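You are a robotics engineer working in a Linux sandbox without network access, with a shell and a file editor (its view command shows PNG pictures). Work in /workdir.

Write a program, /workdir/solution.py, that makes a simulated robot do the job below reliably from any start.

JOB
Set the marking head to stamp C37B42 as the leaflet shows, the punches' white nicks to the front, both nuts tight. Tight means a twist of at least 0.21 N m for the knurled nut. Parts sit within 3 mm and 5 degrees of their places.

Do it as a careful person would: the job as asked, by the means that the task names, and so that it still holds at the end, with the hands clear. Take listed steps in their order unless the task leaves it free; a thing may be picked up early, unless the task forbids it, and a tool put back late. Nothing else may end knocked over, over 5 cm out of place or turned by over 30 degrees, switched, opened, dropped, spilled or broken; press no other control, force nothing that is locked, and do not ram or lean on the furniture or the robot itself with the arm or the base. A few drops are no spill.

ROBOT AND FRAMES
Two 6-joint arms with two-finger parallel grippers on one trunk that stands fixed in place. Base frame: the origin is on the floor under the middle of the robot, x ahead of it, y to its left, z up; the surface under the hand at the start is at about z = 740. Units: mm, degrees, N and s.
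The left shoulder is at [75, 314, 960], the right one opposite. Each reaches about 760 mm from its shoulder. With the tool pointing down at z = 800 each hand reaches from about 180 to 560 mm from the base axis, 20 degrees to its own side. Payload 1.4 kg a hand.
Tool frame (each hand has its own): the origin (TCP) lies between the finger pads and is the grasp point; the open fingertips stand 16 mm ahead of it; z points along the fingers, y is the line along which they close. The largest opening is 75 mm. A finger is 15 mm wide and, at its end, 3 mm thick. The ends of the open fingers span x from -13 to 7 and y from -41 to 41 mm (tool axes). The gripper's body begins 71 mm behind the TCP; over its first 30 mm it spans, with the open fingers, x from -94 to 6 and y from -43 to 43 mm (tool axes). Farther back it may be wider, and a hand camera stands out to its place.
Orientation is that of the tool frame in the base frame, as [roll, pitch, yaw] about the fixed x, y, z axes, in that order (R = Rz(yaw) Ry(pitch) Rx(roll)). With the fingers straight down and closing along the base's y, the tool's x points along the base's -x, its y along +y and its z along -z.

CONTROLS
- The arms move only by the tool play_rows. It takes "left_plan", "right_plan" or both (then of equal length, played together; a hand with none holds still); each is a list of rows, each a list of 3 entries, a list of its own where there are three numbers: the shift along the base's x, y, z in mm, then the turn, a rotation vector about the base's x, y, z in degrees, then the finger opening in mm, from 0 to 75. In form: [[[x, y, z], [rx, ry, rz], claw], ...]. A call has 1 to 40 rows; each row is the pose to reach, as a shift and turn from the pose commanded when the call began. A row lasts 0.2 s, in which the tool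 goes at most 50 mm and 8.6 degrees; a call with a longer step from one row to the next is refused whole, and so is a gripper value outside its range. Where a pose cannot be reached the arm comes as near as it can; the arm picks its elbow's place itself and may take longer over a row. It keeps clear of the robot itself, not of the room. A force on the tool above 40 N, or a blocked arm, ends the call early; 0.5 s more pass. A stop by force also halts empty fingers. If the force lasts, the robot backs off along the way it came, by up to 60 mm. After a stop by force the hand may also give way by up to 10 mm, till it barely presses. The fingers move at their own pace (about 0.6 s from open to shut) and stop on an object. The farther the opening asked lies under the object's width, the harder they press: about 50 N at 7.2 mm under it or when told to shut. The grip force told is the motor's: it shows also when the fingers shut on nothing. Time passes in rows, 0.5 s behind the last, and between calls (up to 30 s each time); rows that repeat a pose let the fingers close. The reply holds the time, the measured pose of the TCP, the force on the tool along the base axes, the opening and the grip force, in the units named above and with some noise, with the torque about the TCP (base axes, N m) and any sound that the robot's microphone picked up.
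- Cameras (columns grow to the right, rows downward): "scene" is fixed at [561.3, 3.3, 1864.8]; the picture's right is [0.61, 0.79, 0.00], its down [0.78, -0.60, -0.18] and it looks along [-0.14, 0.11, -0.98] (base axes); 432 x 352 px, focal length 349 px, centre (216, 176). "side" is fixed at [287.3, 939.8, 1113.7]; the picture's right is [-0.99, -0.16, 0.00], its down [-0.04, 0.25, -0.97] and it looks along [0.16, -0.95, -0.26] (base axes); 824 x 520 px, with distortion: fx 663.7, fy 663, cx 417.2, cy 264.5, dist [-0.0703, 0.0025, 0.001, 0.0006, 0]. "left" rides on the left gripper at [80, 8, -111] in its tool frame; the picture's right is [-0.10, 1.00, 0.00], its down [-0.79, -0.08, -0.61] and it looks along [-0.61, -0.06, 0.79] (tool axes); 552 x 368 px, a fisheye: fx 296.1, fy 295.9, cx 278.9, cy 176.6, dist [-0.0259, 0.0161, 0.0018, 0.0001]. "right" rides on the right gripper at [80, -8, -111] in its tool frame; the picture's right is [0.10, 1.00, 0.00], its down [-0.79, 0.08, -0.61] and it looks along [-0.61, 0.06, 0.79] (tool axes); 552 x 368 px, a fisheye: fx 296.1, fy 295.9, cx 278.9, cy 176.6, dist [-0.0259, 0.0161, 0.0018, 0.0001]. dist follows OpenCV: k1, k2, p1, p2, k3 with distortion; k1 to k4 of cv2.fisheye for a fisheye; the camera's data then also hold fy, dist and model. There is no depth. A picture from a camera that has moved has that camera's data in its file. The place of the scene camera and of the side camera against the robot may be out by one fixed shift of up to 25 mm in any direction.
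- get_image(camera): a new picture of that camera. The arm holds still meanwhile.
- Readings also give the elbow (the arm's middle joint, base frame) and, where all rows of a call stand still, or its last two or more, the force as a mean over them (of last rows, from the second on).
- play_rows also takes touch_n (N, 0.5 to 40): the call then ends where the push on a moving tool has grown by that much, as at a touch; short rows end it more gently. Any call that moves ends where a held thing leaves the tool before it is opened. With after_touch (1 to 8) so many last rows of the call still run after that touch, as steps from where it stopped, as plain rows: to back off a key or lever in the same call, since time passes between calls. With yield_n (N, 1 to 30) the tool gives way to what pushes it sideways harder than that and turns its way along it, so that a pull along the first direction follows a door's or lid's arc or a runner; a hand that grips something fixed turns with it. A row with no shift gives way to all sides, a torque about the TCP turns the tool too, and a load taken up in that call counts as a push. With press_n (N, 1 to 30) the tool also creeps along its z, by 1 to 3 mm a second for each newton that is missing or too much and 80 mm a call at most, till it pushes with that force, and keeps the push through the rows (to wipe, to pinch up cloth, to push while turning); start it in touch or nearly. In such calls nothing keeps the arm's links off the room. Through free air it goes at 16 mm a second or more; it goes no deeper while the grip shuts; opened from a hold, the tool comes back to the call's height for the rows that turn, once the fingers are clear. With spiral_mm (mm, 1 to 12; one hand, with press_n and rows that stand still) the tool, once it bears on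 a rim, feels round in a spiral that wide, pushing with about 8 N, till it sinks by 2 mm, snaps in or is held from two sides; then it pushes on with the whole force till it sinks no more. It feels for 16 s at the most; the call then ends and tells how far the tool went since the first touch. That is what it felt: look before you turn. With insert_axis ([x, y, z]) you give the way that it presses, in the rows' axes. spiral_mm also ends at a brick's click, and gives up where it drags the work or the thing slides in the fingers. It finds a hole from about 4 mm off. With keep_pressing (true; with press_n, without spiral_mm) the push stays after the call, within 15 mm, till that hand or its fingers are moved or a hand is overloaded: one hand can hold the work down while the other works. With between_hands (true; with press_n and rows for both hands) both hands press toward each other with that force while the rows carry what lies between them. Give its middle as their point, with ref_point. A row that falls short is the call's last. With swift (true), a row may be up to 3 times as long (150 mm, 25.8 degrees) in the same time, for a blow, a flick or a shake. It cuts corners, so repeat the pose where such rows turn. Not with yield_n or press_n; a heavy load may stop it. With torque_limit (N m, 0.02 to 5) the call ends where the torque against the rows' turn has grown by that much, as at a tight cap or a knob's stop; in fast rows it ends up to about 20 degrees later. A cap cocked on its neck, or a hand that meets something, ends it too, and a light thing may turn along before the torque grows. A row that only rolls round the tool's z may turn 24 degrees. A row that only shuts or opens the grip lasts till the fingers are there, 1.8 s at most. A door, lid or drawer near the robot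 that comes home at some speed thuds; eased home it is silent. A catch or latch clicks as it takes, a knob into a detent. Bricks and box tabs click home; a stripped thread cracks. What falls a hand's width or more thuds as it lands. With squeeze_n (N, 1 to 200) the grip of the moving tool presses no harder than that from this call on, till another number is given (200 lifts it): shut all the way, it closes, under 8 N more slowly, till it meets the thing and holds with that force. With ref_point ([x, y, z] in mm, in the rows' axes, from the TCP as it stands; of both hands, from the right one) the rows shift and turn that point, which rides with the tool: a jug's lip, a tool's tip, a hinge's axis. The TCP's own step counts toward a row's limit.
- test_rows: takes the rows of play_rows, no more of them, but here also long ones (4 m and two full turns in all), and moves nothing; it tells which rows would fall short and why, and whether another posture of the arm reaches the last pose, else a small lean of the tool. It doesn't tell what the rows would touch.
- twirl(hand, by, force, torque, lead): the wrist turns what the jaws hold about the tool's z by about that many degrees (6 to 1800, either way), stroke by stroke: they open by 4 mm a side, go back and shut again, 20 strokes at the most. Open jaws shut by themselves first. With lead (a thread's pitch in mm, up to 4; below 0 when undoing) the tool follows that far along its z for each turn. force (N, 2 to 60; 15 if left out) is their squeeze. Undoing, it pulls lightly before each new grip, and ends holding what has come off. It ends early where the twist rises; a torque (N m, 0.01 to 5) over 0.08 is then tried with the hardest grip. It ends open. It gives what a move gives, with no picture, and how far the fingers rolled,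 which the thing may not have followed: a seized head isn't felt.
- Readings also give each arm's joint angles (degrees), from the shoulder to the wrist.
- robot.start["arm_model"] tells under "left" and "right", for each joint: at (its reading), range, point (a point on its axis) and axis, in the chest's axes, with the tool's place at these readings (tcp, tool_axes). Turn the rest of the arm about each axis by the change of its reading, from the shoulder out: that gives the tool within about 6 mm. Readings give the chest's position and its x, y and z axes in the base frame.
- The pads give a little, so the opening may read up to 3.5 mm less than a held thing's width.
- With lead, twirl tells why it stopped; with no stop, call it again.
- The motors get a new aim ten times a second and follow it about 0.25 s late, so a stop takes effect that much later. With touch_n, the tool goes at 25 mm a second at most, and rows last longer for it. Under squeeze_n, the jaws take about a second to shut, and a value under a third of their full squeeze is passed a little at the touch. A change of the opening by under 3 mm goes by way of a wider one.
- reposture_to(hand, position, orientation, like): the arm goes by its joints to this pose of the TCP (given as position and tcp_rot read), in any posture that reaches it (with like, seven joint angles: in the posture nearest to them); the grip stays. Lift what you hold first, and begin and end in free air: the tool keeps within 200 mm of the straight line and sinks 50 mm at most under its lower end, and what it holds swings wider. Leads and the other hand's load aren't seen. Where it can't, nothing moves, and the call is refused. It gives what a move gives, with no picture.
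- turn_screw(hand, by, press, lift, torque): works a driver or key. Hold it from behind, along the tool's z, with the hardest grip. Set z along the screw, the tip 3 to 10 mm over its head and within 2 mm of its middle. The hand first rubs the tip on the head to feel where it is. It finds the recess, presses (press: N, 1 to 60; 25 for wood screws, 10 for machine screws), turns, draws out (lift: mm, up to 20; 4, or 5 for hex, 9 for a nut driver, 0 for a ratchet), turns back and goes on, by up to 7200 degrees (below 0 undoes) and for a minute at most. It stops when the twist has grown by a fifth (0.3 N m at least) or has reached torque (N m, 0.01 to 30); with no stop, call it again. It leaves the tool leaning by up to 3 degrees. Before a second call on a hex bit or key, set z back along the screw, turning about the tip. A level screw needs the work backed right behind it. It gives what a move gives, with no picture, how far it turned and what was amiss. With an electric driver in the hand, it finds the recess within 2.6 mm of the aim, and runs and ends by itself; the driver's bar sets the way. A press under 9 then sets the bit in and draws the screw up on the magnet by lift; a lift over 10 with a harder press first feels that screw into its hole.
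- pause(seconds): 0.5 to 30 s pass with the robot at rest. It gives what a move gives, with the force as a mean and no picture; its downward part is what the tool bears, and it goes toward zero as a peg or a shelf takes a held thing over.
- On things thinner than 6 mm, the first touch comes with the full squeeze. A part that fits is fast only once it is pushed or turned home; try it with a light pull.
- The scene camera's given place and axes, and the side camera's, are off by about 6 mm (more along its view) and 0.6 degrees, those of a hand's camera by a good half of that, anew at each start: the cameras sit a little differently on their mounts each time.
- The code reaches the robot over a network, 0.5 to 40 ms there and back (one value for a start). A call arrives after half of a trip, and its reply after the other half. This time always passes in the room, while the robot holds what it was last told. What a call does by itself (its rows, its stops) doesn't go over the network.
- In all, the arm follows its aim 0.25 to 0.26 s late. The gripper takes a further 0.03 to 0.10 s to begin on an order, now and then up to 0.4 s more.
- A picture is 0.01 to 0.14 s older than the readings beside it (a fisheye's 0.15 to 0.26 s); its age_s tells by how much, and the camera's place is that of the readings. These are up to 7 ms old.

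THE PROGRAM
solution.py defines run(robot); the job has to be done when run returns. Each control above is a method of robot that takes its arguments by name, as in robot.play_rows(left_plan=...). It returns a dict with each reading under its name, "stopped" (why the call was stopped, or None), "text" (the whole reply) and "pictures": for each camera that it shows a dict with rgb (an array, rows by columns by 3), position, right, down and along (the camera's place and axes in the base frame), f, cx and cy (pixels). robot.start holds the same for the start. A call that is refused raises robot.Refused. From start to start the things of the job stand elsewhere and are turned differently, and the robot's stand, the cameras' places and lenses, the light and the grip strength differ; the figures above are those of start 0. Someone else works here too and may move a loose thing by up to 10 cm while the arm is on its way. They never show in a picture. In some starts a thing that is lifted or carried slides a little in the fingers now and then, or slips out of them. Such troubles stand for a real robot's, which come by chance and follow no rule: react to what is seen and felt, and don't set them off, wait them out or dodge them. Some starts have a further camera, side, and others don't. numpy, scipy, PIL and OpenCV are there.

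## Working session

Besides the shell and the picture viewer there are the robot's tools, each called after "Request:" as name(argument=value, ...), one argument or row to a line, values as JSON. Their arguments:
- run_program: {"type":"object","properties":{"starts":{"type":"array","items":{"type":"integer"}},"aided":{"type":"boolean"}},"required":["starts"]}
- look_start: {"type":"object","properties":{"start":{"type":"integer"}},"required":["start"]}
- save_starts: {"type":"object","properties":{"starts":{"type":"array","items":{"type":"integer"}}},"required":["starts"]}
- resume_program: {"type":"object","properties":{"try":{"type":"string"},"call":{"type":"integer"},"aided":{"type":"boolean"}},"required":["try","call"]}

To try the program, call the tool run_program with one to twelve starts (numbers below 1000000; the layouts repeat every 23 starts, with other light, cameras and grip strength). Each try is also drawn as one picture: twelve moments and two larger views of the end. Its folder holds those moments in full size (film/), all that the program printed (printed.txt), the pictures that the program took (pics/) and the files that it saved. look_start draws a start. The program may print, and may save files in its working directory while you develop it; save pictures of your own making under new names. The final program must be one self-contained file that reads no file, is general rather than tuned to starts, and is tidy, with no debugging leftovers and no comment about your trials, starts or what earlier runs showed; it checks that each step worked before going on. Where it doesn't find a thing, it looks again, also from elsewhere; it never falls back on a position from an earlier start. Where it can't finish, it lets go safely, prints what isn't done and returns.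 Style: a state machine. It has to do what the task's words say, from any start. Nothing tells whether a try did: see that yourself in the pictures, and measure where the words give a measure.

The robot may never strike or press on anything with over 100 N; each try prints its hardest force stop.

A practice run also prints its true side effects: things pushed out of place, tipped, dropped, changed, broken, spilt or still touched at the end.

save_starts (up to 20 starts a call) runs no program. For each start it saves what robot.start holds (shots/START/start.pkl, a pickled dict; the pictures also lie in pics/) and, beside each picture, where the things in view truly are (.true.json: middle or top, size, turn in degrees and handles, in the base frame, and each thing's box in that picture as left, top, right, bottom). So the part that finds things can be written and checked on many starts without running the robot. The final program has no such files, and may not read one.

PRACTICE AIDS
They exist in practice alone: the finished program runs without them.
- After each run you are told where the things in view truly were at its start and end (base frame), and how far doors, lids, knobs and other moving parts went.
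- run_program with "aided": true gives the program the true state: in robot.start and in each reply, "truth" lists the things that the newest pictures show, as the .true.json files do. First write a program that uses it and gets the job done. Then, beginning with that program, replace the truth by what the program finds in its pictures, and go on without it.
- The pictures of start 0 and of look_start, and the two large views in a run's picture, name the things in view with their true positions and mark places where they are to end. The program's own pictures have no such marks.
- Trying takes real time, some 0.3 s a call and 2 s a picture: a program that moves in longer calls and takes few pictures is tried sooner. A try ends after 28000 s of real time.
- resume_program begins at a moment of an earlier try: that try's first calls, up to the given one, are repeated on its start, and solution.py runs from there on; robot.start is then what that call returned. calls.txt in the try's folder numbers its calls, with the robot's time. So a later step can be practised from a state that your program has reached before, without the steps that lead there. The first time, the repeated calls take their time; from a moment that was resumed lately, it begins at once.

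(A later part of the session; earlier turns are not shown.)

```bash
cd /workdir && sed -n 1,290p src/f_job.py
```

```text
# ------------------------------------------------------------------ the job

LEANS = np.arange(0, 66, 3.0)
ALL_LEANS = np.arange(-54, 64, 3.0)
ANY_YAW = turn(2, np.arange(0, 360, 10))
THREAD_PITCH = 1.25
THREAD_LENGTH = 7.6
STARTING_TURN = 60  # degrees that start a nut on its thread
TIGHTENING = 0.42  # N m; twice what the job asks for
TWIST_PER_DEGREE = 0.025  # how fast the twist grows once a nut bears on the plate
PATIENCE = 12  # setbacks allowed in one step


class Handling:
    """How a kind of part is gripped and fitted."""

    def __init__(self, heels, waists, width, play, weight, entry, release, twins, steepest, rights_itself):
        self.heels, self.waists = heels, waists  # where it is gripped when it stands, and when it lies
        self.grasps = np.vstack([grasp(heel, LEANS) for heel in heels])
        self.leans = np.tile(LEANS, len(heels))
        self.merits = -0.025 * np.abs(self.leans - 15) - 0.7 * (np.arange(len(self.leans)) // len(LEANS))
        self.width, self.play, self.weight = width, play, weight  # play: how much wider the fingers open
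        self.entry, self.release = entry, release  # heights over the seat
        self.twins = twins  # the turns that leave the part as it is
        self.steepest = steepest  # the lean from which the camera's view gets poor
        self.rights_itself = rights_itself  # the tilt from which it falls back on its underside


HANDLING = {
    'punch': Handling([(0, 0, 28)], (29, 21, 12), 16, 16, 1.1, POCKET_DEPTH, 11, turn(2, [0]), 57, 13),
    'sleeve': Handling([(0, 0, 4)], (8,), 22, 18, 0.2, STUD_HEIGHT, 3, ANY_YAW, 36, 35),
    'plate': Handling([(78.4, 0, -2.5), (78.4, 0, 1.8)], (), 39.2, 19, 4.3, STUD_HEIGHT - SLEEVE_HEIGHT, 10,
                      turn(2, [0, 180]), 48, 4),
    'nut': Handling([(0, 0, 3.5)], (9.5,), 29, 19, 0.8, STUD_HEIGHT - SLEEVE_HEIGHT - PLATE_HEIGHT, THREAD_LENGTH,
                    ANY_YAW, 30, 30)}
STEPS = ([(f'punch {sign}', pocket @ shift(0, 0, -POCKET_DEPTH)) for sign, pocket in zip(CODE, POCKETS)]
         + [('sleeve', stud) for stud in STUDS] + [('plate', shift(0, 0, HEAD_TOP + SLEEVE_HEIGHT))]
         + [('nut', stud @ shift(0, 0, SLEEVE_HEIGHT + PLATE_HEIGHT)) for stud in STUDS])


def rough_grasps(part):
    """Families of grasps on a part as it lies, in its frame, with the width that they meet and how awkward each is."""
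    how, height = HANDLING[part.kind], np.ptp(corners_of(part.kind)[:, 2])
    sides = ANY_YAW[::9] if part.kind == 'punch' else how.twins
    if lean_of(part.pose) < 25 or part.kind == 'plate':
        leans, grasps = ALL_LEANS, [grasp(heel, ALL_LEANS) for heel in how.heels]
    else:
        leans = np.arange(-180, 180, 5.0)
        grasps = [pinch(waist, beyond, leans) for waist in how.waists for beyond in (3.5, 0)]
        if part.kind == 'sleeve':
            sides = np.vstack([sides, shift(0, 0, height) @ turn(0, 180) @ sides])
        sides = sides[np.abs((part.pose @ sides)[:, 2, 0]) < (0.75 if part.kind == 'punch' else 0.09)]
        for end in turn(1, [-90, 90]):
            yield shift(0, 0, height / 2) @ end @ pinch(0, 1.5, leans), height, 18
    awkward = 0.015 * np.abs(leans - 10) + 0.1 * np.maximum(np.abs(leans - 5) - 45, 0)
    for side in sides:
        width = how.width + 4 * (part.kind == 'punch' and abs(side[1, 0]) > 0.5)
        yield side @ np.vstack(grasps), width, np.add.outer(0.5 * np.arange(len(grasps)), awkward).ravel()


class Job(Cell):
    """The state machine. Each state is a method that returns the next one; a Trouble leads to recover."""

    def __init__(self, robot):
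        super().__init__(robot)
        self.steps = list(STEPS)
        self.part = self.how = self.seat = None  # the step in hand
        self.grasp = self.width = self.play = None  # how the part is to be taken
        self.goal = None  # where it is to go in the head's frame; None for a stop on the bench
        self.stops = 0  # how often it was set down
        self.setbacks = []  # the tool's poses at which this step went wrong
        self.thread_left = 0.0

    def work(self, state):
        while state:
            try:
                state = state()
            except (Trouble, self.robot.Refused) as trouble:
                print(f'Setback: {trouble}.')
                self.setbacks.append(self.arm.tool())
                state = self.recover if len(self.setbacks) <= PATIENCE else self.give_up

    # ---- getting to know the bench

    def survey(self):
        """Finds the things roughly, then sights the head with both hands."""
        self.things, self.sightings, self.head, self.scene_shift = [], [], None, np.zeros(3)
        for arm in self.arms:
            if arm.mount is None:
                arm.picture()
        for view in self.overviews():
            for kind in ('leaflet', 'head', 'block', 'plate', 'sleeve', 'nut'):
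                if not self.all(kind):
                    for pose in spot(view, kind, self.solids())[:2]:
                        self.add(kind, pose)
            if self.all('head'):
                break
        else:
            raise Trouble('the marking head is not in sight')
        self.head = self.all('head')[0]
        rough = place_of(self.head.pose)
        for arm in self.arms[::-1]:
            self.meet_head(arm)
        self.head.seen = True
        self.scene_shift = (place_of(self.head.pose) - rough) * [1, 1, 0]
        for thing in self.things:
            if thing is not self.head:
                thing.pose = shift(self.scene_shift) @ thing.pose
        return self.read_punches

    def read_punches(self):
        """Reads the labels in the type block from the front, from more places till they are beyond doubt."""
        block = self.seek('block')
        punches = self.riders(block)
        scores = np.zeros((len(punches), len(SIGNS)))
        for arm, tool in self.reading_places(block):
            self.reach(arm, tool, WIDE_OPEN)
            view = arm.picture()
            if not self.locate(arm, view, block, 20):
                raise Trouble('the type block is not where it was')
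            scores += [sign_scores(view, punch.pose @ LABEL, self.solids(punch)) for punch in punches]
            signs = linear_sum_assignment(-scores)[1]
            own = scores[:, signs].diagonal()
            swaps = own[:, None] + own - scores[:, signs] - scores[:, signs].T + np.eye(len(signs))
            say('read', ''.join(SIGNS[k] for k in signs), own.min(), swaps.min())  # DEV
            if own.min() > 0.5 and swaps.min() > 0.15:
                for punch, sign in zip(punches, signs):
                    punch.name = f'punch {SIGNS[sign]}'
                return self.find
        raise Trouble('the punches cannot be read')

    # ---- fetching a part

    def find(self):
        if not self.steps:
            return self.finish
        name, self.seat = self.steps[0]
        self.part = self.last_handled = self.seek(name)
        self.how = HANDLING[self.part.kind]
        return self.plan if lean_of(self.part.pose) < 25 else self.plan_detour

    def merits(self, tools, gap, rise, solids, to_see=None):
        """How well each arm can work at the tool poses; it shuns those that have led to a setback."""
        merits = []
        for arm in self.arms:
            ease = self.ease(arm, tools, gap, rise, solids)
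            merit = np.where(ease > 0, ease - 0.002 * np.abs(solve_joints(arm.hand, tools)[0][..., 5]), -np.inf)
            merits.append(merit - 2 * ~self.in_sight(arm, tools, to_see) if to_see else merit)
        for failed in self.setbacks:
            alike = (tools[..., :3, :3] * failed[:3, :3]).sum((-1, -2)) > 2.97
            merits -= 0.3 * alike * (norm(place_of(tools) - place_of(failed)) < 70) + np.zeros_like(merits)
        return np.array(merits)

    def taking_merits(self, tools, gap):
        part = self.part
        afloat = apply(part.pose, corners_of(part.kind))[:, 2].min() - TABLE
        tools = shift(0, 0, -afloat * (afloat < 6 and not part.on)) @ tools
        return self.merits(tools, gap, 50, self.solids(part), None if part.on else part)

    def fitting_merits(self, goals, grasps):
        how = self.how
        beside = self.all('punch') if self.part.kind in ('punch', 'plate') else []
        turns = turn(2, [0, -STARTING_TURN / 2, -STARTING_TURN] if self.part.kind == 'nut' else [0])
        tools = self.head.pose @ goals[:, None] @ turns[:, None, None] @ shift(0, 0, how.release) @ grasps
        return self.merits(tools, how.width + 8, how.entry - how.release + 25, self.solids(self.part, *beside)).min(1)

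    def plan(self):
        """Chooses arm, grasp and the part's turn at both ends, if one grasp serves for both."""
        part, how = self.part, self.how
        sources, goals = part.pose @ how.twins, self.seat @ how.twins
        here = self.taking_merits(sources[:, None] @ how.grasps, how.width + how.play)
        there = self.fitting_merits(goals, how.grasps)
        total = np.where(how.leans <= how.steepest + 9 * self.stops, here.max(1) + there.max(1) + how.merits, -np.inf)
        if total.max() < -self.stops - 0.3 * len(self.setbacks):
            return self.plan_detour
        which, best = np.unravel_index(total.argmax(), total.shape)
        self.arm, self.grasp, self.width, self.play = self.arms[which], how.grasps[best], how.width, how.play
        part.pose, self.goal = sources[here[which, :, best].argmax()], goals[there[which, :, best].argmax()]
        say('plan', part.name, self.arm.hand, 'direct', 'lean', how.leans[best], best // len(LEANS), 'merit', here.max(1)[which, best], there.max(1)[which, best], place_of(part.pose), round(yaw_of(part.pose) + 90), round(yaw_of(self.goal)))  # DEV
        return self.take

    def plan_detour(self):
        """Chooses a grasp that will do to set the part down in a better place, or a better way up."""
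        part = self.part
        options = []
        for (grasps, width, awkward), play in itertools.product(rough_grasps(part), (self.how.play, 8)):
            merits = self.taking_merits(part.pose @ grasps, width + play) - awkward + 0.15 * play
            which, best = np.unravel_index(merits.argmax(), merits.shape)
            options.append((merits.max(), self.arms[which], grasps[best], width, play))
        merit, *choice = max(options, key=lambda option: option[0])
        if self.stops > PATIENCE or not np.isfinite(merit):
            part.fallen = True
            raise Trouble(f'neither arm can take the {part.name}')
        (self.arm, self.grasp, self.width, self.play), self.goal = choice, None
        say('plan', part.name, self.arm.hand, 'detour', 'lean', signed_lean(part.pose @ self.grasp), 'from top', signed_lean(self.grasp), 'merit', merit, place_of(part.pose), self.width, self.play)  # DEV
        return self.take

    def holding(self):
        return abs(self.arm.gap - self.width + 1) < 3

    def keep_eye_on(self, unsure):
        """Finds the part anew on the way to it, unless it is screened from the camera."""
        arm, part = self.arm, self.part
        if part.on or self.in_sight(arm, arm.tool(), part):
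            if not self.locate(arm, arm.picture(), part, unsure):
                raise Trouble(f'the {part.name} is not where it was')

    def take(self):
        """Closes in on the part, looking on the way, grips it and lifts it."""
        arm, part = self.arm, self.part
        self.reach(arm, shift(0, 0, 38) @ part.pose @ self.grasp, self.width + self.play)
        self.keep_eye_on(18)
        arm.settle(shift(0, 0, 24) @ part.pose @ self.grasp, 2.5, 6)
        for _ in range(3):
            arm.settle(part.pose @ self.grasp, 1.5, 1.5, tries=4)
            self.keep_eye_on(5)
            error = between(inverse(self.grasp), inverse(arm.tool()) @ part.pose)
            if norm(error[:3]) < 3:
                break
        arm.set_fingers(0)
        say('take', FITS[-1][4:6], place_of(part.pose), 'error', error, 'gap', arm.gap)  # DEV
        if not self.holding():
            part.fallen = True
            raise Trouble(f'the fingers missed the {part.name}')
        grip = nudged(inverse(self.grasp), error * [1, 0, 1, 0, 1, 0])
        arm.hold(part, grip, self.how.weight, middle_of(part.kind, grip))
        arm.glide(shift(0, 0, 50) @ part.pose @ self.grasp, 5)
        self.lift_off(part)
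        return self.put_aside if self.goal is None else self.bring

    def resting_pose(self):
        """Where the held part can be set down: upright and facing the robot, as far as this grip allows."""
        arm, part = self.arm, self.part
        turned = rested(part.kind, np.vstack(ANY_YAW[:, None] @ grasp((0, 0, 0), ALL_LEANS)) @ arm.grip)
        places = np.array([self.free_place(part, y) for y in (0, 220 * SIDE[arm.hand])])
        poses = places[:, None] @ turned
        tilt = np.minimum(lean_of(poses), 180 - lean_of(poses)) if part.kind == 'sleeve' else lean_of(poses)
        askew = np.abs(yaw_of(inverse(self.head.pose) @ poses[..., None, :, :] @ self.how.twins)).min(-1)
        worth = np.where(tilt < self.how.rights_itself, 16 - 0.15 * tilt - 0.015 * askew,
                         -0.15 * np.abs(tilt - 88) - 3 * poses[..., 0, 2])  # else lying, its top toward the robot
        if part.kind == 'punch':
            worth += 20 * np.abs(poses[..., 2, :3]).max(-1)  # on a face, not on an edge
        tools = shift(0, 0, TABLE + 2 - places[0, 2, 3]) @ poses @ inverse(arm.grip)
        free = clearance(shift(0, 0, 20) @ tools, apply(arm.grip, corners_of(part.kind)), self.solids())
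        worth += self.merits(tools, self.width + 16, 40, self.solids())[self.arms.index(arm)]
        worth += np.minimum(free - 12, 0) - [[0], [0.8]]
        if not np.isfinite(worth).any():
            raise Trouble(f'the {part.name} cannot be set down')
        return poses[np.unravel_index(worth.argmax(), worth.shape)]

    def put_aside(self):
        """Sets the part down on the bench, to take it anew."""
        arm, part = self.arm, self.part
        self.reach(arm, shift(0, 0, 25) @ self.resting_pose() @ inverse(arm.grip))
        self.look_in_hand()
        pose = self.resting_pose()
        say('aside', place_of(pose), 'tilt', lean_of(pose), 'yaw', yaw_of(pose), 'tool lean', signed_lean(pose @ inverse(arm.grip)))  # DEV
        self.reach(arm, shift(0, 0, 18) @ pose @ inverse(arm.grip))
        arm.press(shift(0, 0, np.full(5, -4.0)) @ pose @ inverse(arm.grip), 0.8, arm.weight_at)
        part.pose, part.fallen = pose, lean_of(pose) > 3 or bool(self.setbacks)
        self.stops += 1
        self.let_go(self.width + 16)
        return self.find

    # ---- fitting it

    def over(self, x, y, z, yaw=0.0):
        """The tool's pose(s) with the held part so far from its goal."""
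        return self.head.pose @ self.goal @ shift(x, y, z) @ turn(2, yaw) @ inverse(self.arm.grip)

    def astray(self):
        """The held part's pose in its goal's frame."""
        return inverse(self.head.pose @ self.goal) @ self.arm.part()

    def height(self):
        """How high the held part stands over its goal; for the plate, at the higher of its holes."""
        ends = lattice([-82, 82] if self.part.kind == 'plate' else [0], [0], [0])
        return apply(self.astray(), ends)[:, 2].max()

    def look_in_hand(self):
        """Sights the head, and how the part lies in the fingers."""
        arm, view = self.arm, self.arm.picture()
        if not self.holding():
            raise Trouble(f'the {self.part.name} slipped from the fingers')
        self.sight_head(arm, view)
        s = FITS[-1][4:6]  # DEV
        pose, solids = arm.part(), self.solids()
        labelled = self.part.kind == 'punch' and faces(view, pose @ LABEL, ())
        model = punch_front if labelled else MODELS[self.part.kind]
```

```bash
cd /workdir && sed -n 290,530p src/f_job.py; cat devtail.py exp4.py exp6.py exp7.py
```

```text
        model = punch_front if labelled else MODELS[self.part.kind]

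        def merit(fit):
            label = sign_scores(view, fit.pose @ LABEL, (), self.part.name[-1]) if labelled else []
            return np.mean([fit.share, *label]) - 0.008 * norm(between(pose, fit.pose))

        fit, slid = (view.fit(model, pose, spread, solids, (4, 3, 2)) for spread in (FIRM, GRIPPED))
        if merit(slid) < 0.8:
            slides = lattice(span(12, 1.5), [0], span(12, 1.5), [0], span(15, 5), [0]).reshape(-1, 3)
            nudges = (slides @ arm.tool()[:3, :3].T).reshape(-1, 6)
            found = view.search(model, pose, nudges, GRIPPED, solids, tries=8, judge=merit)
            slid = max(slid, view.fit(model, found.pose, SLID, solids, (3, 3, 2), prior=pose), key=merit)
        if merit(slid) > max(merit(fit) + 0.1, 0.65):
            say('SLID', merit(fit), merit(slid), between(pose, slid.pose))  # DEV
            fit = slid
        say('look', s, 'part', fit.share, fit.count, six_of(inverse(arm.part()) @ fit.pose), 'rel', six_of(self.astray()) if self.goal is not None else ''); _note(view, model, fit, solids)  # DEV
        if fit.good(0.5, 15):
            arm.grip = inverse(arm.tool()) @ fit.pose

    def slid(self):
        return norm(between(inverse(self.grasp), self.arm.grip))

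    def can_fit(self):
        """Whether the seat can be reached with the part as it now lies in the fingers."""
        merits = self.fitting_merits(self.goal[None], inverse(self.arm.grip))
        return self.slid() < 6 or np.isfinite(merits[self.arms.index(self.arm)]).any()

    def bring(self):
        if self.can_fit():
            self.reach(self.arm, self.over(0, 0, self.how.entry + 25))
            self.look_in_hand()
        return self.insert if self.can_fit() else self.put_aside

    def insert(self):
        """Bears lightly on the entry, in ever wider circles, till the part goes in."""
        arm, how = self.arm, self.how
        doubtful = self.stops or self.setbacks or self.slid() > 4
        for radius in (2, 3, 3, 4, 5, 6):
            if doubtful and self.part.kind == 'punch':
                arm.settle(self.over(0, -7, how.entry + 8))
                self.feel(0, 1.3, -7)
                self.rest_on_entry()
            arm.settle(self.over(0, 0, how.entry + 8))
            self.look_in_hand()
            entered = self.feel(0, 1.3) or self.feel(radius, 1.8)
            if not entered:
                self.rest_on_entry()
            elif self.start_thread() if self.part.kind == 'nut' else self.slide_home():
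                return self.release
            doubtful = entered
        self.goal = None
        raise Trouble(f'the {self.part.name} does not go in')

    def feel(self, radius, force, y=0.0):
        """Bears down and circles; tells whether the part seems to have entered."""
        share = np.linspace(0, 1, 24 if radius else 7)
        way = radius * np.sin(np.pi * share) * np.exp(5j * np.pi * share)
        self.arm.press(self.over(way.real, y + way.imag, self.how.entry - 2), force, place_of(self.arm.grip))
        say('feel', radius, y, six_of(self.astray()), 'depth', self.how.entry - self.height(), truth_of_part(self) if self.part.kind == 'punch' else '')  # DEV
        depth = self.how.entry - self.height()
        return 0.1 < depth < 4 if self.part.kind == 'nut' else depth > 3

    def rest_on_entry(self):
        """The camera tells the part's distance least well; the height at which it rests corrects that."""
        arm = self.arm
        self.look_in_hand()
        ray = unit(place_of(arm.grip) - place_of(arm.mount))
        slope = arm.tool()[2, :3] @ ray
        arm.grip = shift(ray * np.clip(self.how.entry - self.height(), -3, 5) * slope / (slope ** 2 + 0.15)) @ arm.grip

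    def slide_home(self):
        """Lowers the part as far as the fingers can go with it; tells whether it got there."""
        self.arm.glide(self.over(*place_of(self.astray())[:2], self.how.release), 2.5, 1.2)
        say('in', self.height() - self.how.release, truth_of_part(self) if self.part.kind == 'punch' else '')  # DEV
        return self.height() < self.how.release + 3.5

    def start_thread(self):
        """Turns the nut on a little, and tries with a light pull whether the thread has taken."""
        arm, (x, y, z) = self.arm, place_of(self.astray())
        arm.press(self.over(x, y, z, np.linspace(0, -STARTING_TURN, 14)), 2.0, place_of(arm.grip))
        z = self.height()
        arm.press(self.over(x, y, np.full(5, z + 2), -STARTING_TURN), -1.5, place_of(arm.grip))
        say('pull', z, self.height())  # DEV
        return self.height() < z + 2.5 and abs(z - THREAD_LENGTH) < 2.5

    def let_go(self, opening):
        arm = self.arm
        arm.hold(None)
        arm.set_fingers(opening)
        arm.glide(shift(0, 0, 30) @ arm.tool_at(arm.aim), 4)

    def release(self):
        self.part.seat, self.part.on, self.part.pose = self.seat, self.head, self.head.pose @ self.seat
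        self.thread_left = THREAD_LENGTH if self.part.kind == 'nut' else 0
        self.let_go(self.width + (4 if self.part.kind == 'punch' else 10))
        return self.check

    def stands(self, arm):
        """The fitted part's pose in its seat's frame, as a new picture shows; None if it is not there."""
        part, view = self.part, arm.picture()
        if not self.sight_head(arm, view):
            return None
        seat, solids = self.head.pose @ self.seat, self.solids(part)
        if part.kind == 'punch':
            say('stands', part.name, sign_scores(view, seat @ LABEL, solids, part.name[-1]))  # DEV
            return np.eye(4) if sign_scores(view, seat @ LABEL, solids, part.name[-1]) > 0.7 else None
        nudges = lattice([0], [0], np.arange(0, self.how.entry + 2, 1.0), [0], [0], [0])
        fit = view.search(MODELS[part.kind], seat, nudges, SEATED, solids)
        pose = inverse(seat) @ fit.pose
        say('stands', part.name, fit.share, fit.count, pose[2, 3], norm(pose[:2, 3]))  # DEV
        return pose if fit.good(0.55, 25) and norm(pose[:2, 3]) < 3 else None

    def check(self):
        """Sees whether the part sits as it should, if need be from other sides."""
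        part, others = self.part, self.viewpoints(self.part)
        pose = self.stands(self.arm)
        for arm, tool in itertools.islice(others, 3):
            if pose is not None and pose[2, 3] < self.thread_left + 2.2:
                break
            self.reach(arm, tool, WIDE_OPEN)
            pose = self.stands(arm)
        if pose is not None and pose[2, 3] < self.thread_left + 2.2:
            return self.screw if self.thread_left else self.tick_off
        if pose is not None and part.kind == 'nut' and pose[2, 3] < THREAD_LENGTH + 1:
            self.thread_left = pose[2, 3]
        else:
            part.pose = self.head.pose @ self.seat @ (np.eye(4) if pose is None else pose)
            part.seat, part.fallen = None, True
        raise Trouble(f'the {part.name} is not in its place')

    def tick_off(self):
        self.steps.pop(0)
        self.part.home = True
        self.part, self.stops, self.setbacks = None, 0, []
        return self.find

    # ---- running a nut down

    def best_stroke(self):
        """The arm and grasp that turn the nut farthest in one stroke, with the first and last yaw."""
        yaws, options = span(150, 5), []
        poses = self.head.pose @ self.seat @ turn(2, yaws)
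        for arm in self.arms:
            easy = self.ease(arm, poses[:, None] @ self.how.grasps, self.width + self.how.play, 35, self.solids(self.part)) > 0.4
            for k, lean in enumerate(LEANS):
                bounds = np.flatnonzero(np.diff(np.r_[0, easy[:, k], 0])).reshape(-1, 2)
                options += [(yaws[end - 1] - yaws[first] - 2 * lean, arm, self.how.grasps[k], yaws[end - 1], yaws[first])
                            for first, end in bounds if end - first > 6]
        if not options:
            raise Trouble('neither arm can turn the nut')
        return max(options, key=lambda option: option[0])[1:]

    def screw(self):
        """Turns the nut stroke by stroke; the last turn goes in small steps, till the twist is there."""
        self.arm, self.grasp, first, last = self.best_stroke()
        arm, opening = self.arm, self.width + self.how.play
        say('screw', arm.hand, lean_of(self.grasp @ TOOL_DOWN), first, last)  # DEV

        def at(yaw, height):
            return self.head.pose @ self.seat @ shift(0, 0, max(height, 0)) @ turn(2, yaw) @ self.grasp

        def swing(start, end, height):
            return arm.joints_for(at(np.linspace(start, end, int(abs(end - start) / 7) + 2)[1:], height))

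        self.reach(arm, at(first, 35), opening)
        for _ in range(int(4000 / (first - last))):
            pose = self.stands(arm)
            if pose is not None:
                self.thread_left += 0.4 * np.clip(pose[2, 3] - 0.7 - self.thread_left, -1, 0.4)
            height = self.thread_left
            arm.settle(at(first, height), 2.0, 2.5)
            arm.set_fingers(0)
            if not self.holding():
                raise Trouble('the fingers missed the nut')
            yaw, twist = first, 0.0
            loose_till = first - (height - 0.9) / THREAD_PITCH * 360
            while yaw > last and twist < TIGHTENING:
                onward = max(min(loose_till, yaw - 2 - (TIGHTENING - twist) / TWIST_PER_DEGREE), last)
                arm.play(swing(yaw, onward, height))
                self.thread_left = max(self.thread_left - (yaw - onward) / 360 * THREAD_PITCH, 0.1)
                yaw, twist = onward, arm.twist()
                if twist > .1: say('twist', yaw, twist, TAP.last[arm.hand + '_wrist_torque'][2], arm.gap, self.thread_left)  # DEV
            if twist >= TIGHTENING:
                self.thread_left = 0
                self.let_go(opening)
                return self.check
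            arm.set_fingers(opening)
            arm.play(swing(yaw, first, height + 1), 1.0)
        raise Trouble('the nut does not come tight')

    # ---- setbacks and the end

    def recover(self):
        """Backs the hand out, and takes the step up where it now stands."""
        arm, part = self.arm, self.part
        if arm.held and not self.holding():
            if arm.gap > 5:
                self.width, self.goal = arm.gap + 1, None
            else:
                if norm((place_of(arm.part()) - place_of(part.pose))[:2]) > 20:
                    self.lift_off(part)
                    part.pose = lying(part.kind, *place_of(arm.part())[:2], yaw_of(arm.part()))
                part.fallen = True
                arm.hold(None)
        for each in self.arms:
            self.back_out(each)
        if not self.all('punch') or any(punch.name == 'punch' for punch in self.all('punch')):
            return self.read_punches if self.head and self.head.seen else self.survey
        if arm.held:
            return self.put_aside if self.goal is None else self.bring
        return self.check if part and part.seat is not None else self.find

    def finish(self):
        for arm in self.arms:
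            self.park(arm)
        print(f'The head is set to {CODE}, and both nuts are tight.')

    def give_up(self):
        """Puts down what is held, takes the hands away and tells what is left to do."""
        actions = [self.put_aside] if self.arm.held else []
        actions += [lambda arm=arm, act=act: act(arm) for arm in self.arms for act in (self.back_out, self.park)]
        for action in actions:
            try:
                action()
            except (Trouble, self.robot.Refused) as trouble:
                print(f'Setback: {trouble}.')
        print('Not done: ' + (', '.join(name for name, _ in self.steps) or 'parking the hands') + '.')


def run(robot):
    job = Job(robot)
    job.work(job.survey)

# ======================= development only =======================
import pickle, time, os, copy
np.set_printoptions(precision=2, suppress=True, linewidth=200)
class Tap:
    def __init__(s, robot):
        s.r = robot; s.start = robot.start; s.Refused = robot.Refused; s.n = 0; s.log = []; s.t = 0; s.pics = 0; s.truth = None
        os.makedirs('v', exist_ok=True)
    def __reduce__(s): return (str, ('tap',))
    def __getattr__(s, name):
        def call(**k):
            o = getattr(s.r, name)(**k); s.n += 1; s.t = o.get('time', s.t); s.truth = o.get('truth')
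            e = dict(o)
            if o.get('pictures'):
                e['pictures'] = {c: {a: b for a, b in p.items() if a != 'rgb'} for c, p in o['pictures'].items()}
                for c, p in o['pictures'].items(): cv2.imwrite(f'v/{s.n}.png', p['rgb'][..., ::-1]); s.pics += 1
            s.log.append((s.n, name, k, e)); s.last = o
            return o
        return call
TAP = None; FITS = []
def _f(x):
    if isinstance(x, (float, np.floating)): return f'{x:.2f}'.rstrip('0').rstrip('.') if abs(x) < 1 else f'{x:.1f}'
    if isinstance(x, (np.ndarray, tuple, list)): return '[' + ' '.join(_f(y) for y in x) + ']'
    return str(x)
def say(*a): print(f'{TAP.n} {TAP.t:.0f}s', *map(_f, a), file=open('dev.txt', 'a'))
_fit, _search = View.fit, View.search
def _note(view, model, f, solids):
    E = model(view.eye(f.pose)).moved(f.pose); E = E[view.shows(E.points, solids)]
    FITS.append((TAP.n, getattr(model, '__name__', '?'), view.pose.copy(), f.pose, f.share, f.count, np.float32(view.project(E.points))))
def fit2(self, model, pose, spread, solids=(), *a, **k):
    f = _fit(self, model, pose, spread, solids, *a, **k)
    if not getattr(self, 'busy', 0): _note(self, model, f, solids)
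    return f
def search2(self, model, pose, nudges, spread, solids=(), *a, **k):
    self.busy = 1; f = _search(self, model, pose, nudges, spread, solids, *a, **k); self.busy = 0; _note(self, model, f, solids); return f
View.fit, View.search = fit2, search2
def run(robot):
    global TAP
    TAP = Tap(robot); t0 = time.time()
    try: dev(TAP)
    except Exception:
        import traceback; say('CRASH', ''.join(traceback.format_exc().splitlines(True)[-12:])); print('CRASH')
    finally:
        pickle.dump((TAP.log, FITS), open('log.pkl', 'wb')); say('real', round(time.time() - t0), 'cpu', round(time.process_time()), 'pics', TAP.pics)
def start_no():
    import re
    return int(re.findall(r'start(\d+)', os.getcwd())[-1])
def tr(word): return [(t['centre'], t['yaw'], t['tilt']) for t in (TAP.truth or []) if word in t['name']]
class _P(pickle.Pickler):
    def persistent_id(s, o):
        if isinstance(o, Tap): return 'TAP'
        if isinstance(o, type) and globals().get(o.__name__) is o and o.__module__ == __name__: return o.__name__
class _U(pickle.Unpickler):
    def persistent_load(s, k): return globals()[k]
def keep(job, name):
    os.makedirs('st', exist_ok=True); _P(open(f'st/{TAP.n:04d}_{name}.pkl', 'wb')).dump(job)
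def restore(path):
    job = _U(open('/workdir/runs/' + path, 'rb')).load(); TAP.n = int(os.path.basename(path)[:4])
    if getattr(job, 'part', None): job.how = HANDLING[job.part.kind]
    return job, getattr(job, os.path.basename(path)[5:-4], None)
def watch(*names):
    for name in names:
        def wrap(f, name=name):
            def g(self): keep(self, name); return f(self)
            g.__name__ = name
            return g
        setattr(Job, name, wrap(getattr(Job, name)))
watch('find', 'plan', 'bring', 'insert', 'screw', 'recover', 'check')
_print = print
def print(*a, **k):
    if 'file' not in k:
        say('PRINT', *a)
        if a[0].startswith('Setback'):
            if getattr(JOB, 'part', None):
                word = {'punch C': 'letter c', 'punch 3': 'three', 'punch 7': 'seven', 'punch B': 'letter b', 'punch 4': 'four', 'punch 2': 'two'}.get(JOB.part.name, JOB.part.name)
                say('TRUTH', tr(word))
            return
    _print(*a, **k)
def dev(robot):
    global JOB
    JOB = Job(robot)
    JOB.work(JOB.survey)
def truth_of_part(j):
    return tr({'punch C': 'letter c', 'punch 3': 'three', 'punch 7': 'seven', 'punch B': 'letter b', 'punch 4': 'four', 'punch 2': 'two'}.get(j.part.name, j.part.name))
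_let_go = Job.let_go
def let_go(self, opening):
    if self.goal is None: say('TRUTH before', truth_of_part(self), 'mine', middle_of(self.part.kind, self.arm.part()), lean_of(self.arm.part()))
    _let_go(self, opening)
    if self.goal is None: say('TRUTH after', truth_of_part(self))
Job.let_go = let_go
exec(open('/workdir/exp4.py').read())
def dev(robot):
    global JOB
    path, count = [l.split() for l in open('/workdir/resume.txt') if f'start{start_no()}/' in l][-1]
    JOB, state = restore(path)
    JOB.head.seen = True
    for t in JOB.things:
        if t.seat is not None: t.on = JOB.head
    JOB.steps = JOB.steps[:int(count)]
    JOB.work(state)
# deliberate drops, for practising the recovery
exec(open('/workdir/exp4.py').read())
_play = Arm.play
DROP = {}
def play(self, path, tremor=0.0, torque=0.0, opening=None):
    k = len(STEPS) - len(JOB.steps)
    if self.held and k in DROP and len(path) > 6:
        phase, share = DROP[k]
        if phase == 0:
            del DROP[k]; m = max(int(share * len(path)), 1)
            _play(self, np.asarray(path)[:m])
            say('DROP', self.held.name, place_of(self.part()))
            _play(self, [self.aim] * 2, opening=self.gap + 5); _play(self, [self.aim] * 3, opening=0)
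            if self.gap < 5: raise Trouble('dev drop')
            return _play(self, np.asarray(path)[m - 1:])
        DROP[k] = phase - 1, share
    _play(self, path, tremor, torque, opening)
Arm.play = play
def dev(robot):
    global JOB
    rng = np.random.default_rng(start_no())
    for k in (rng.integers(6), rng.integers(6, 11)):
        phase = rng.integers(2); DROP[k] = phase, rng.uniform(0.1 if phase else 0.6, 1)
    JOB = Job(robot)
    JOB.work(JOB.survey)
```

```bash
cd /workdir && cat src/b_vision.py
```

```text
# ------------------------------------------------------------------ vision

ANY, DARK, LIGHT, RED, BLUE, YELLOW = range(6)
TINTS = np.array([[0, 0, 0], [-1, 0, 0], [1, 0, 0], [0, 1, 0], [0, 0, -1], [0, 0.5, 0.87]], float)
GLARE = 0.58  # pixels by which a bright area spreads over a black one
# How far a fit may stray from what is expected: three shifts and three turns.
LOOSE = (6, 6, 6, 2, 2, 2)
CLOSE = (2.5, 2.5, 2, 0.4, 0.4, 0.5)
LEVEL = (6, 6, 3, 0.7, 0.7, 3)
FALLEN = (5, 5, 5, 8, 8, 8)
SEATED = (0.3, 0.3, 3, 1, 1, 1)
GRIPPED = (1, 1, 1, 1.5, 1.5, 1.5)
SLID = (3, 3, 3, 4, 4, 4)
FIRM = (0.15, 0.15, 0.15, 0.2, 0.2, 0.2)


class Edges:
    """Points on a model's edges, with the edge's direction, the way to its inner side and that side's tint."""

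    def __init__(self, points, along, inward, tint, weight=1.0):
        self.points = np.asarray(points, float)
        self.along, self.inward = (np.broadcast_to(v, self.points.shape) for v in (along, inward))
        self.tint, self.weight = (np.broadcast_to(v, len(self.points)) for v in (tint, weight))

    def fields(self):
        return self.points, self.along, self.inward, self.tint, self.weight

    def __len__(self):
        return len(self.points)

    def __getitem__(self, chosen):
        return Edges(*(field[chosen] for field in self.fields()))

    def moved(self, pose):
        axes = pose[:3, :3].T
        return Edges(apply(pose, self.points), self.along @ axes, self.inward @ axes, self.tint, self.weight)


def joined(parts):
    return Edges(*(np.concatenate(fields) for fields in zip(*(part.fields() for part in parts))))


def line(start, end, count, inward, tint, weight=1.0):
    start, end = np.array(start, float), np.array(end, float)
    share = (np.arange(count)[:, None] + 0.8) / (count + 0.6)
    return Edges(start + share * (end - start), unit(end - start), inward, tint, weight)


def rectangle(half_x, half_y, z, counts, tint, weight=1.0):
    sides = []
    for s in (-1, 1):
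        sides.append(line((-half_x, s * half_y, z), (half_x, s * half_y, z), counts[0], -s * EY, tint, weight))
        sides.append(line((s * half_x, -half_y, z), (s * half_x, half_y, z), counts[1], -s * EX, tint, weight))
    return joined(sides)


def circle(radius, z, count, tint, weight=1.0):
    outward = turn(2, np.arange(count) * 360 / count)[:, :3, 0]
    return Edges(radius * outward + z * EZ, np.cross(EZ, outward), -outward, tint, weight)


def box_edges(half_x, half_y, low, high, counts, tint, eye, crease=0.5):
    """A box as seen from eye: its outline with the tint inside, its creases with a smaller weight."""
    middle, half = (low + high) / 2 * EZ, np.array([half_x, half_y, (high - low) / 2])
    axes, parts = np.eye(3), []
    for i, a, b in itertools.product(range(3), (-1, 1), (-1, 1)):
        j, k = (i + 1) % 3, (i + 2) % 3
        faces = int(a * (eye - middle)[j] > half[j]) + int(b * (eye - middle)[k] > half[k])
        centre = middle + a * half[j] * axes[j] + b * half[k] * axes[k]
        if faces == 1 or (faces == 2 and crease):
            parts.append(line(centre - half[i] * axes[i], centre + half[i] * axes[i], counts[i],
                              -a * axes[j] - b * axes[k], *((tint, 1.0) if faces == 1 else (ANY, crease))))
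    return joined(parts)


def flanks(radius, low, high, count, tint, eye, weight=1.0):
    """The two straight sides of an upright cylinder as seen from eye."""
    toward = unit(eye * [1, 1, 0])
    ratio = min(radius / norm(eye[:2]), 0.99)
    sides = [ratio * toward + s * np.sqrt(1 - ratio ** 2) * np.cross(EZ, toward) for s in (-1, 1)]
    return joined([line(radius * out + low * EZ, radius * out + high * EZ, count, -out, tint, weight)
                   for out in sides])


class Solid:
    """A box, or with rounded a cylinder, standing on the xy plane of its pose."""

    def __init__(self, pose, half_x, half_y, low, high, rounded=False):
        self.pose = pose @ shift(0, 0, (low + high) / 2)
        self.back = inverse(self.pose)
        self.half = np.array([half_x, half_y, (high - low) / 2])
        self.rounded = rounded

    def distance(self, points):
        local = np.abs(points @ self.back[:3, :3].T + self.back[:3, 3])
        if self.rounded:
            beyond = np.stack([norm(local[..., :2]), local[..., 2]], -1) - self.half[1:]
        else:
            beyond = local - self.half
        return norm(np.maximum(beyond, 0)) + np.minimum(beyond.max(-1), 0)

    def hides(self, eye, points, margin=-0.3):
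        start = apply(self.back, eye[None])[0]
        way = apply(self.back, points) - start + 1e-9
        half = self.half + margin
        one, two = (-half - start) / way, (half - start) / way
        enter, leave = np.minimum(one, two).max(1), np.maximum(one, two).min(1)
        if self.rounded:
            square = (way[:, :2] ** 2).sum(1)
            nearest = -(way[:, :2] @ start[:2]) / square
            depth = np.sqrt(np.maximum(nearest ** 2 - (start[:2] @ start[:2] - half[0] ** 2) / square, 0))
            enter, leave = np.maximum(enter, nearest - depth), np.minimum(leave, nearest + depth)
        return (enter < leave) & (enter < 1) & (leave > 0)


def sample(image, pixels):
    pixels = np.asarray(pixels, np.float32)
    values = cv2.remap(image, pixels.reshape(len(pixels), -1, 2), None, cv2.INTER_LINEAR)
    return values.reshape(pixels.shape[:-1] + image.shape[2:])


class Fit:
    """A model's pose, the share of its visible edges found there, their number, and the pose's information."""

    def __init__(self, pose, share=0.0, count=0, information=0.0):
        self.pose, self.share, self.count, self.information = pose, share, count, information

    def weight(self, doubt):
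        """The information that is left where the camera's own pose is so much in doubt."""
        return np.linalg.inv(np.linalg.inv(self.information + 1e-4 * np.eye(6)) + np.diag(np.square(doubt)))

    def good(self, share=0.6, count=20):
        return self.share >= share and self.count >= count


class View:
    """A picture with its lens and the camera's pose."""

    def __init__(self, picture):
        self.rgb = np.asarray(picture['rgb'], np.uint8)
        self.focal = np.array([picture['f'], picture.get('fy', picture['f'])])
        self.centre = np.array([picture['cx'], picture['cy']]) - 0.5
        self.fisheye = picture.get('model') == 'fisheye'
        self.bend = np.asarray(picture.get('dist', np.zeros(5)), float)
        self.pose = shift(picture['position'])
        axes = np.transpose([picture['right'], picture['down'], picture['along']])
        self.pose[:3, :3] = Rotation.from_matrix(axes).as_matrix()
        smooth = cv2.GaussianBlur(self.rgb.astype(np.float32) / 255, (0, 0), 0.6)
        self.lab = cv2.cvtColor(smooth, cv2.COLOR_RGB2Lab)
        self.free = np.zeros(self.rgb.shape[:2], np.uint8)
        self.free[3:-3, 3:-3] = 255
        self.maps = {}

    def project(self, points):
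        local = (points - place_of(self.pose)) @ self.pose[:3, :3]
        flat, k = local[..., :2], self.bend
        if self.fisheye:
            radius = np.hypot(flat[..., :1], flat[..., 1:]) + 1e-9
            angle = np.minimum(np.arctan2(radius, local[..., 2:]), 1.6)
            square = angle * angle
            flat = flat * (angle * (1 + square * (k[0] + square * (k[1] + square * (k[2] + square * k[3])))) / radius)
        else:
            flat = flat / np.maximum(local[..., 2:], 1)
            square = np.minimum((flat * flat).sum(-1, keepdims=True), 2)
            flat = flat * (1 + square * (k[0] + square * k[1]))
        return flat * self.focal + self.centre

    def eye(self, pose):
        """The camera's place in a model's frame."""
        return place_of(inverse(pose) @ self.pose)

    def shows(self, points, solids=()):
        seen = sample(self.free, self.project(points)) > 250
        for solid in solids:
            seen &= ~solid.hides(place_of(self.pose), points)
        return seen

    def flat(self, image, pose, xs, ys):
        """The image as it lies on the xy plane of a pose; rows go with ys, columns with xs."""
        points = lattice(ys, xs, [0])[:, [1, 0, 2]]
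        return sample(image, self.project(apply(pose, points)).reshape(len(ys), len(xs), 2))

    def trace(self, edges):
        """Where edge points fall in the picture, and their normals toward the inner side."""
        pixels = self.project(edges.points)
        along = unit(self.project(edges.points + 0.1 * edges.along) - pixels)
        normals = along[:, ::-1] * [1, -1]
        inward = ((self.project(edges.points + 0.1 * edges.inward) - pixels) * normals).sum(1, keepdims=True)
        return pixels, np.where(inward < 0, -normals, normals)

    def seek(self, pixels, normals, tints, reach):
        """For each point, the offset along its normal of the likeliest edge, and that edge's contrast."""
        steps = span(reach + 1, 0.5)
        across = pixels[:, None] + steps[:, None] * normals[:, None]
        along = (normals[:, ::-1] * [1, -1])[:, None]
        profile = sum(sample(self.lab, across + k * along) for k in (-1.5, -0.5, 0.5, 1.5)) / 4
        slope = profile[:, 2:] - profile[:, :-2]
        contrast = norm(slope) * 60 / (profile[..., :1].mean(1) + 20)
        agrees = np.einsum('nsc,nc->ns', slope, TINTS[tints]) >= 0.15 * norm(slope) * (tints != ANY)[:, None]
        agrees &= sample(self.free, across[:, 1:-1]) > 250
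        before, here, after = contrast[:, :-2], contrast[:, 1:-1], contrast[:, 2:]
        peak = (here >= before) & (here > after) & (here > 1.3) & agrees[:, 1:-1]
        offsets = steps[2:-2] + 0.25 * (before - after) / np.minimum(before - 2 * here + after, -1e-6)
        best = (peak * np.sqrt(here) / (1 + (1.5 * steps[2:-2] / reach) ** 2)).argmax(1)
        rows = np.arange(len(pixels))
        outer, inner = (profile[rows, (best + 2 + k).clip(0, len(steps) - 1), 0] for k in (-4, 4))
        glare = GLARE * (inner - outer) / (inner + outer + 1)
        return (offsets[rows, best] + glare) * peak[rows, best], (here * peak)[rows, best]

    def gauge(self, model, pose, solids, reach):
        """A row for each visible edge point: how a nudge shifts it, the found edge's offset and contrast, its weight."""
        edges = model(self.eye(pose)).moved(pose)
        edges = edges[self.shows(edges.points, solids)] if len(edges) else edges
        if not len(edges):
            return np.zeros((0, 9))
        pixels, normals = self.trace(edges)
        slide = np.einsum('nak,nk->na', self.project(edges.points[:, None] + 0.1 * np.eye(3))
                          - pixels[:, None], normals) / 0.1
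        return np.column_stack([slide, np.radians(np.cross(edges.points - place_of(pose), slide)),
                                *self.seek(pixels, normals, edges.tint, reach), edges.weight])

    def fit(self, model, pose, spread, solids=(), reaches=(5, 3, 2), others=(), prior=None):
        """Moves a model onto the edges in this view and the others. spread: how far it may be from prior."""
        prior = pose if prior is None else prior
        stiffness = np.diag(1 / np.square(np.asarray(spread, float)))
        for reach in reaches:
            rows = np.vstack([view.gauge(model, pose, solids, reach) for view in (self, *others)])
            if len(rows) < 6:
                return Fit(pose)
            slopes, (offsets, contrast, worth) = rows[:, :6], rows[:, 6:].T
            trust = worth * np.minimum(contrast / 5, 1) / 0.6 ** 2
            step, away = np.zeros(6), between(prior, pose)
            for scale in np.geomspace(reach, 0.25 * reach, 6):
                weights = trust / (1 + ((offsets - slopes @ step) / scale) ** 2 / 2) ** 2
                information = slopes.T * weights @ slopes
                step = np.linalg.solve(information + stiffness, slopes.T * weights @ offsets - stiffness @ away)
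            pose = nudged(pose, step)
        found = (contrast > 0) & (np.abs(offsets - slopes @ step) < 0.9)
        return Fit(pose, np.average(found, weights=worth), len(rows), information)

    def edge_maps(self, blur):
        """For eight directions of the normal: how near each pixel is to such an edge, less the local clutter."""
        if blur not in self.maps:
            smooth = cv2.GaussianBlur(self.lab, (0, 0), 0.9)
            gain = (60 / (smooth[..., :1] + 20)) / 8
            dx, dy = (cv2.Sobel(smooth, cv2.CV_32F, *order) * gain for order in ((1, 0), (0, 1)))
            xx, yy, xy = (dx * dx).sum(2), (dy * dy).sum(2), (dx * dy).sum(2)
            angle, size = np.arctan2(2 * xy, xx - yy) / 2, np.sqrt(xx + yy) * 100
            ridge = cv2.Canny(np.int16(size * np.cos(angle)), np.int16(size * np.sin(angle)), 80, 140, L2gradient=True)
            maps = []
            for k in range(8):
                chosen = (ridge > 0) & (self.free > 0) & (np.abs(np.sin(angle - k * np.pi / 8)) < 0.34)
                near = np.exp(-0.5 * (cv2.distanceTransform(np.uint8(~chosen), cv2.DIST_L2, 3).clip(0, 9 * blur) / blur) ** 2)
                maps.append((near - 0.6 * cv2.blur(near, (41, 41))) * (self.free > 0))
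            self.maps[blur] = np.float32(maps)
        return self.maps[blur]

    def likeness(self, model, pose, poses, blur, count=160):
        """How well the model's edges, as they look at pose, meet the picture's at each of the poses."""
        edges = model(self.eye(pose))
        edges = edges[np.linspace(0, len(edges) - 1, min(len(edges), count)).astype(int)]
        normals = self.trace(edges.moved(pose))[1]
        direction = np.round(np.arctan2(normals[:, 1], normals[:, 0]) * 8 / np.pi).astype(int) % 8
        maps, limit, scores = self.edge_maps(blur), np.array(self.free.shape[::-1]) - 1, []
        for first in range(0, len(poses), 500):
            pixels = (self.project(apply(poses[first:first + 500], edges.points)) + 0.5).astype(int).clip(0, limit)
            scores.append(maps[direction, pixels[..., 1], pixels[..., 0]] @ edges.weight)
        return np.concatenate(scores) / (edges.weight.sum() + 1)

    def search(self, model, pose, nudges, spread, solids=(), blur=2.5, tries=4, judge=None):
        """Tries the model at each nudge of pose, fits it from the likeliest ones and gives the best fit."""
        poses, points = nudged(pose, nudges), model(self.eye(pose)).points
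        if len(points) < 6:
            return Fit(pose)
        scores = self.likeness(model, pose, poses, blur)
        marks = self.project(apply(poses, points[::len(points) // 5]))
        fits = []
        for _ in range(tries):
            best = scores.argmax()
            fits.append(self.fit(model, poses[best], spread, solids, (2 * blur + 1, 4, 3, 2)))
            scores[norm(marks - marks[best]).mean(1) < 2.5 * blur] = -np.inf
        most = max(fit.count for fit in fits)
        return max(fits, key=judge or (lambda fit: fit.share * (fit.count / (most + 1)) ** 0.3))


def fit_together(views, model, pose, solids):
    """Fits a model to several views, each of which may be a little out. Hidden edges count a little against it."""
    pose = views[0].fit(model, pose, FALLEN, solids, (7, 5, 4, 3), views[1:]).pose
    fits = [view.fit(model, pose, (1, 1, 1, 0.5, 0.5, 0.5), solids, (3, 2)) for view in views]
    count, whole = sum(fit.count for fit in fits), sum(len(model(view.eye(pose))) for view in views)
    return Fit(pose, sum(fit.share * fit.count for fit in fits) / (0.8 * count + 0.2 * whole), count)
```

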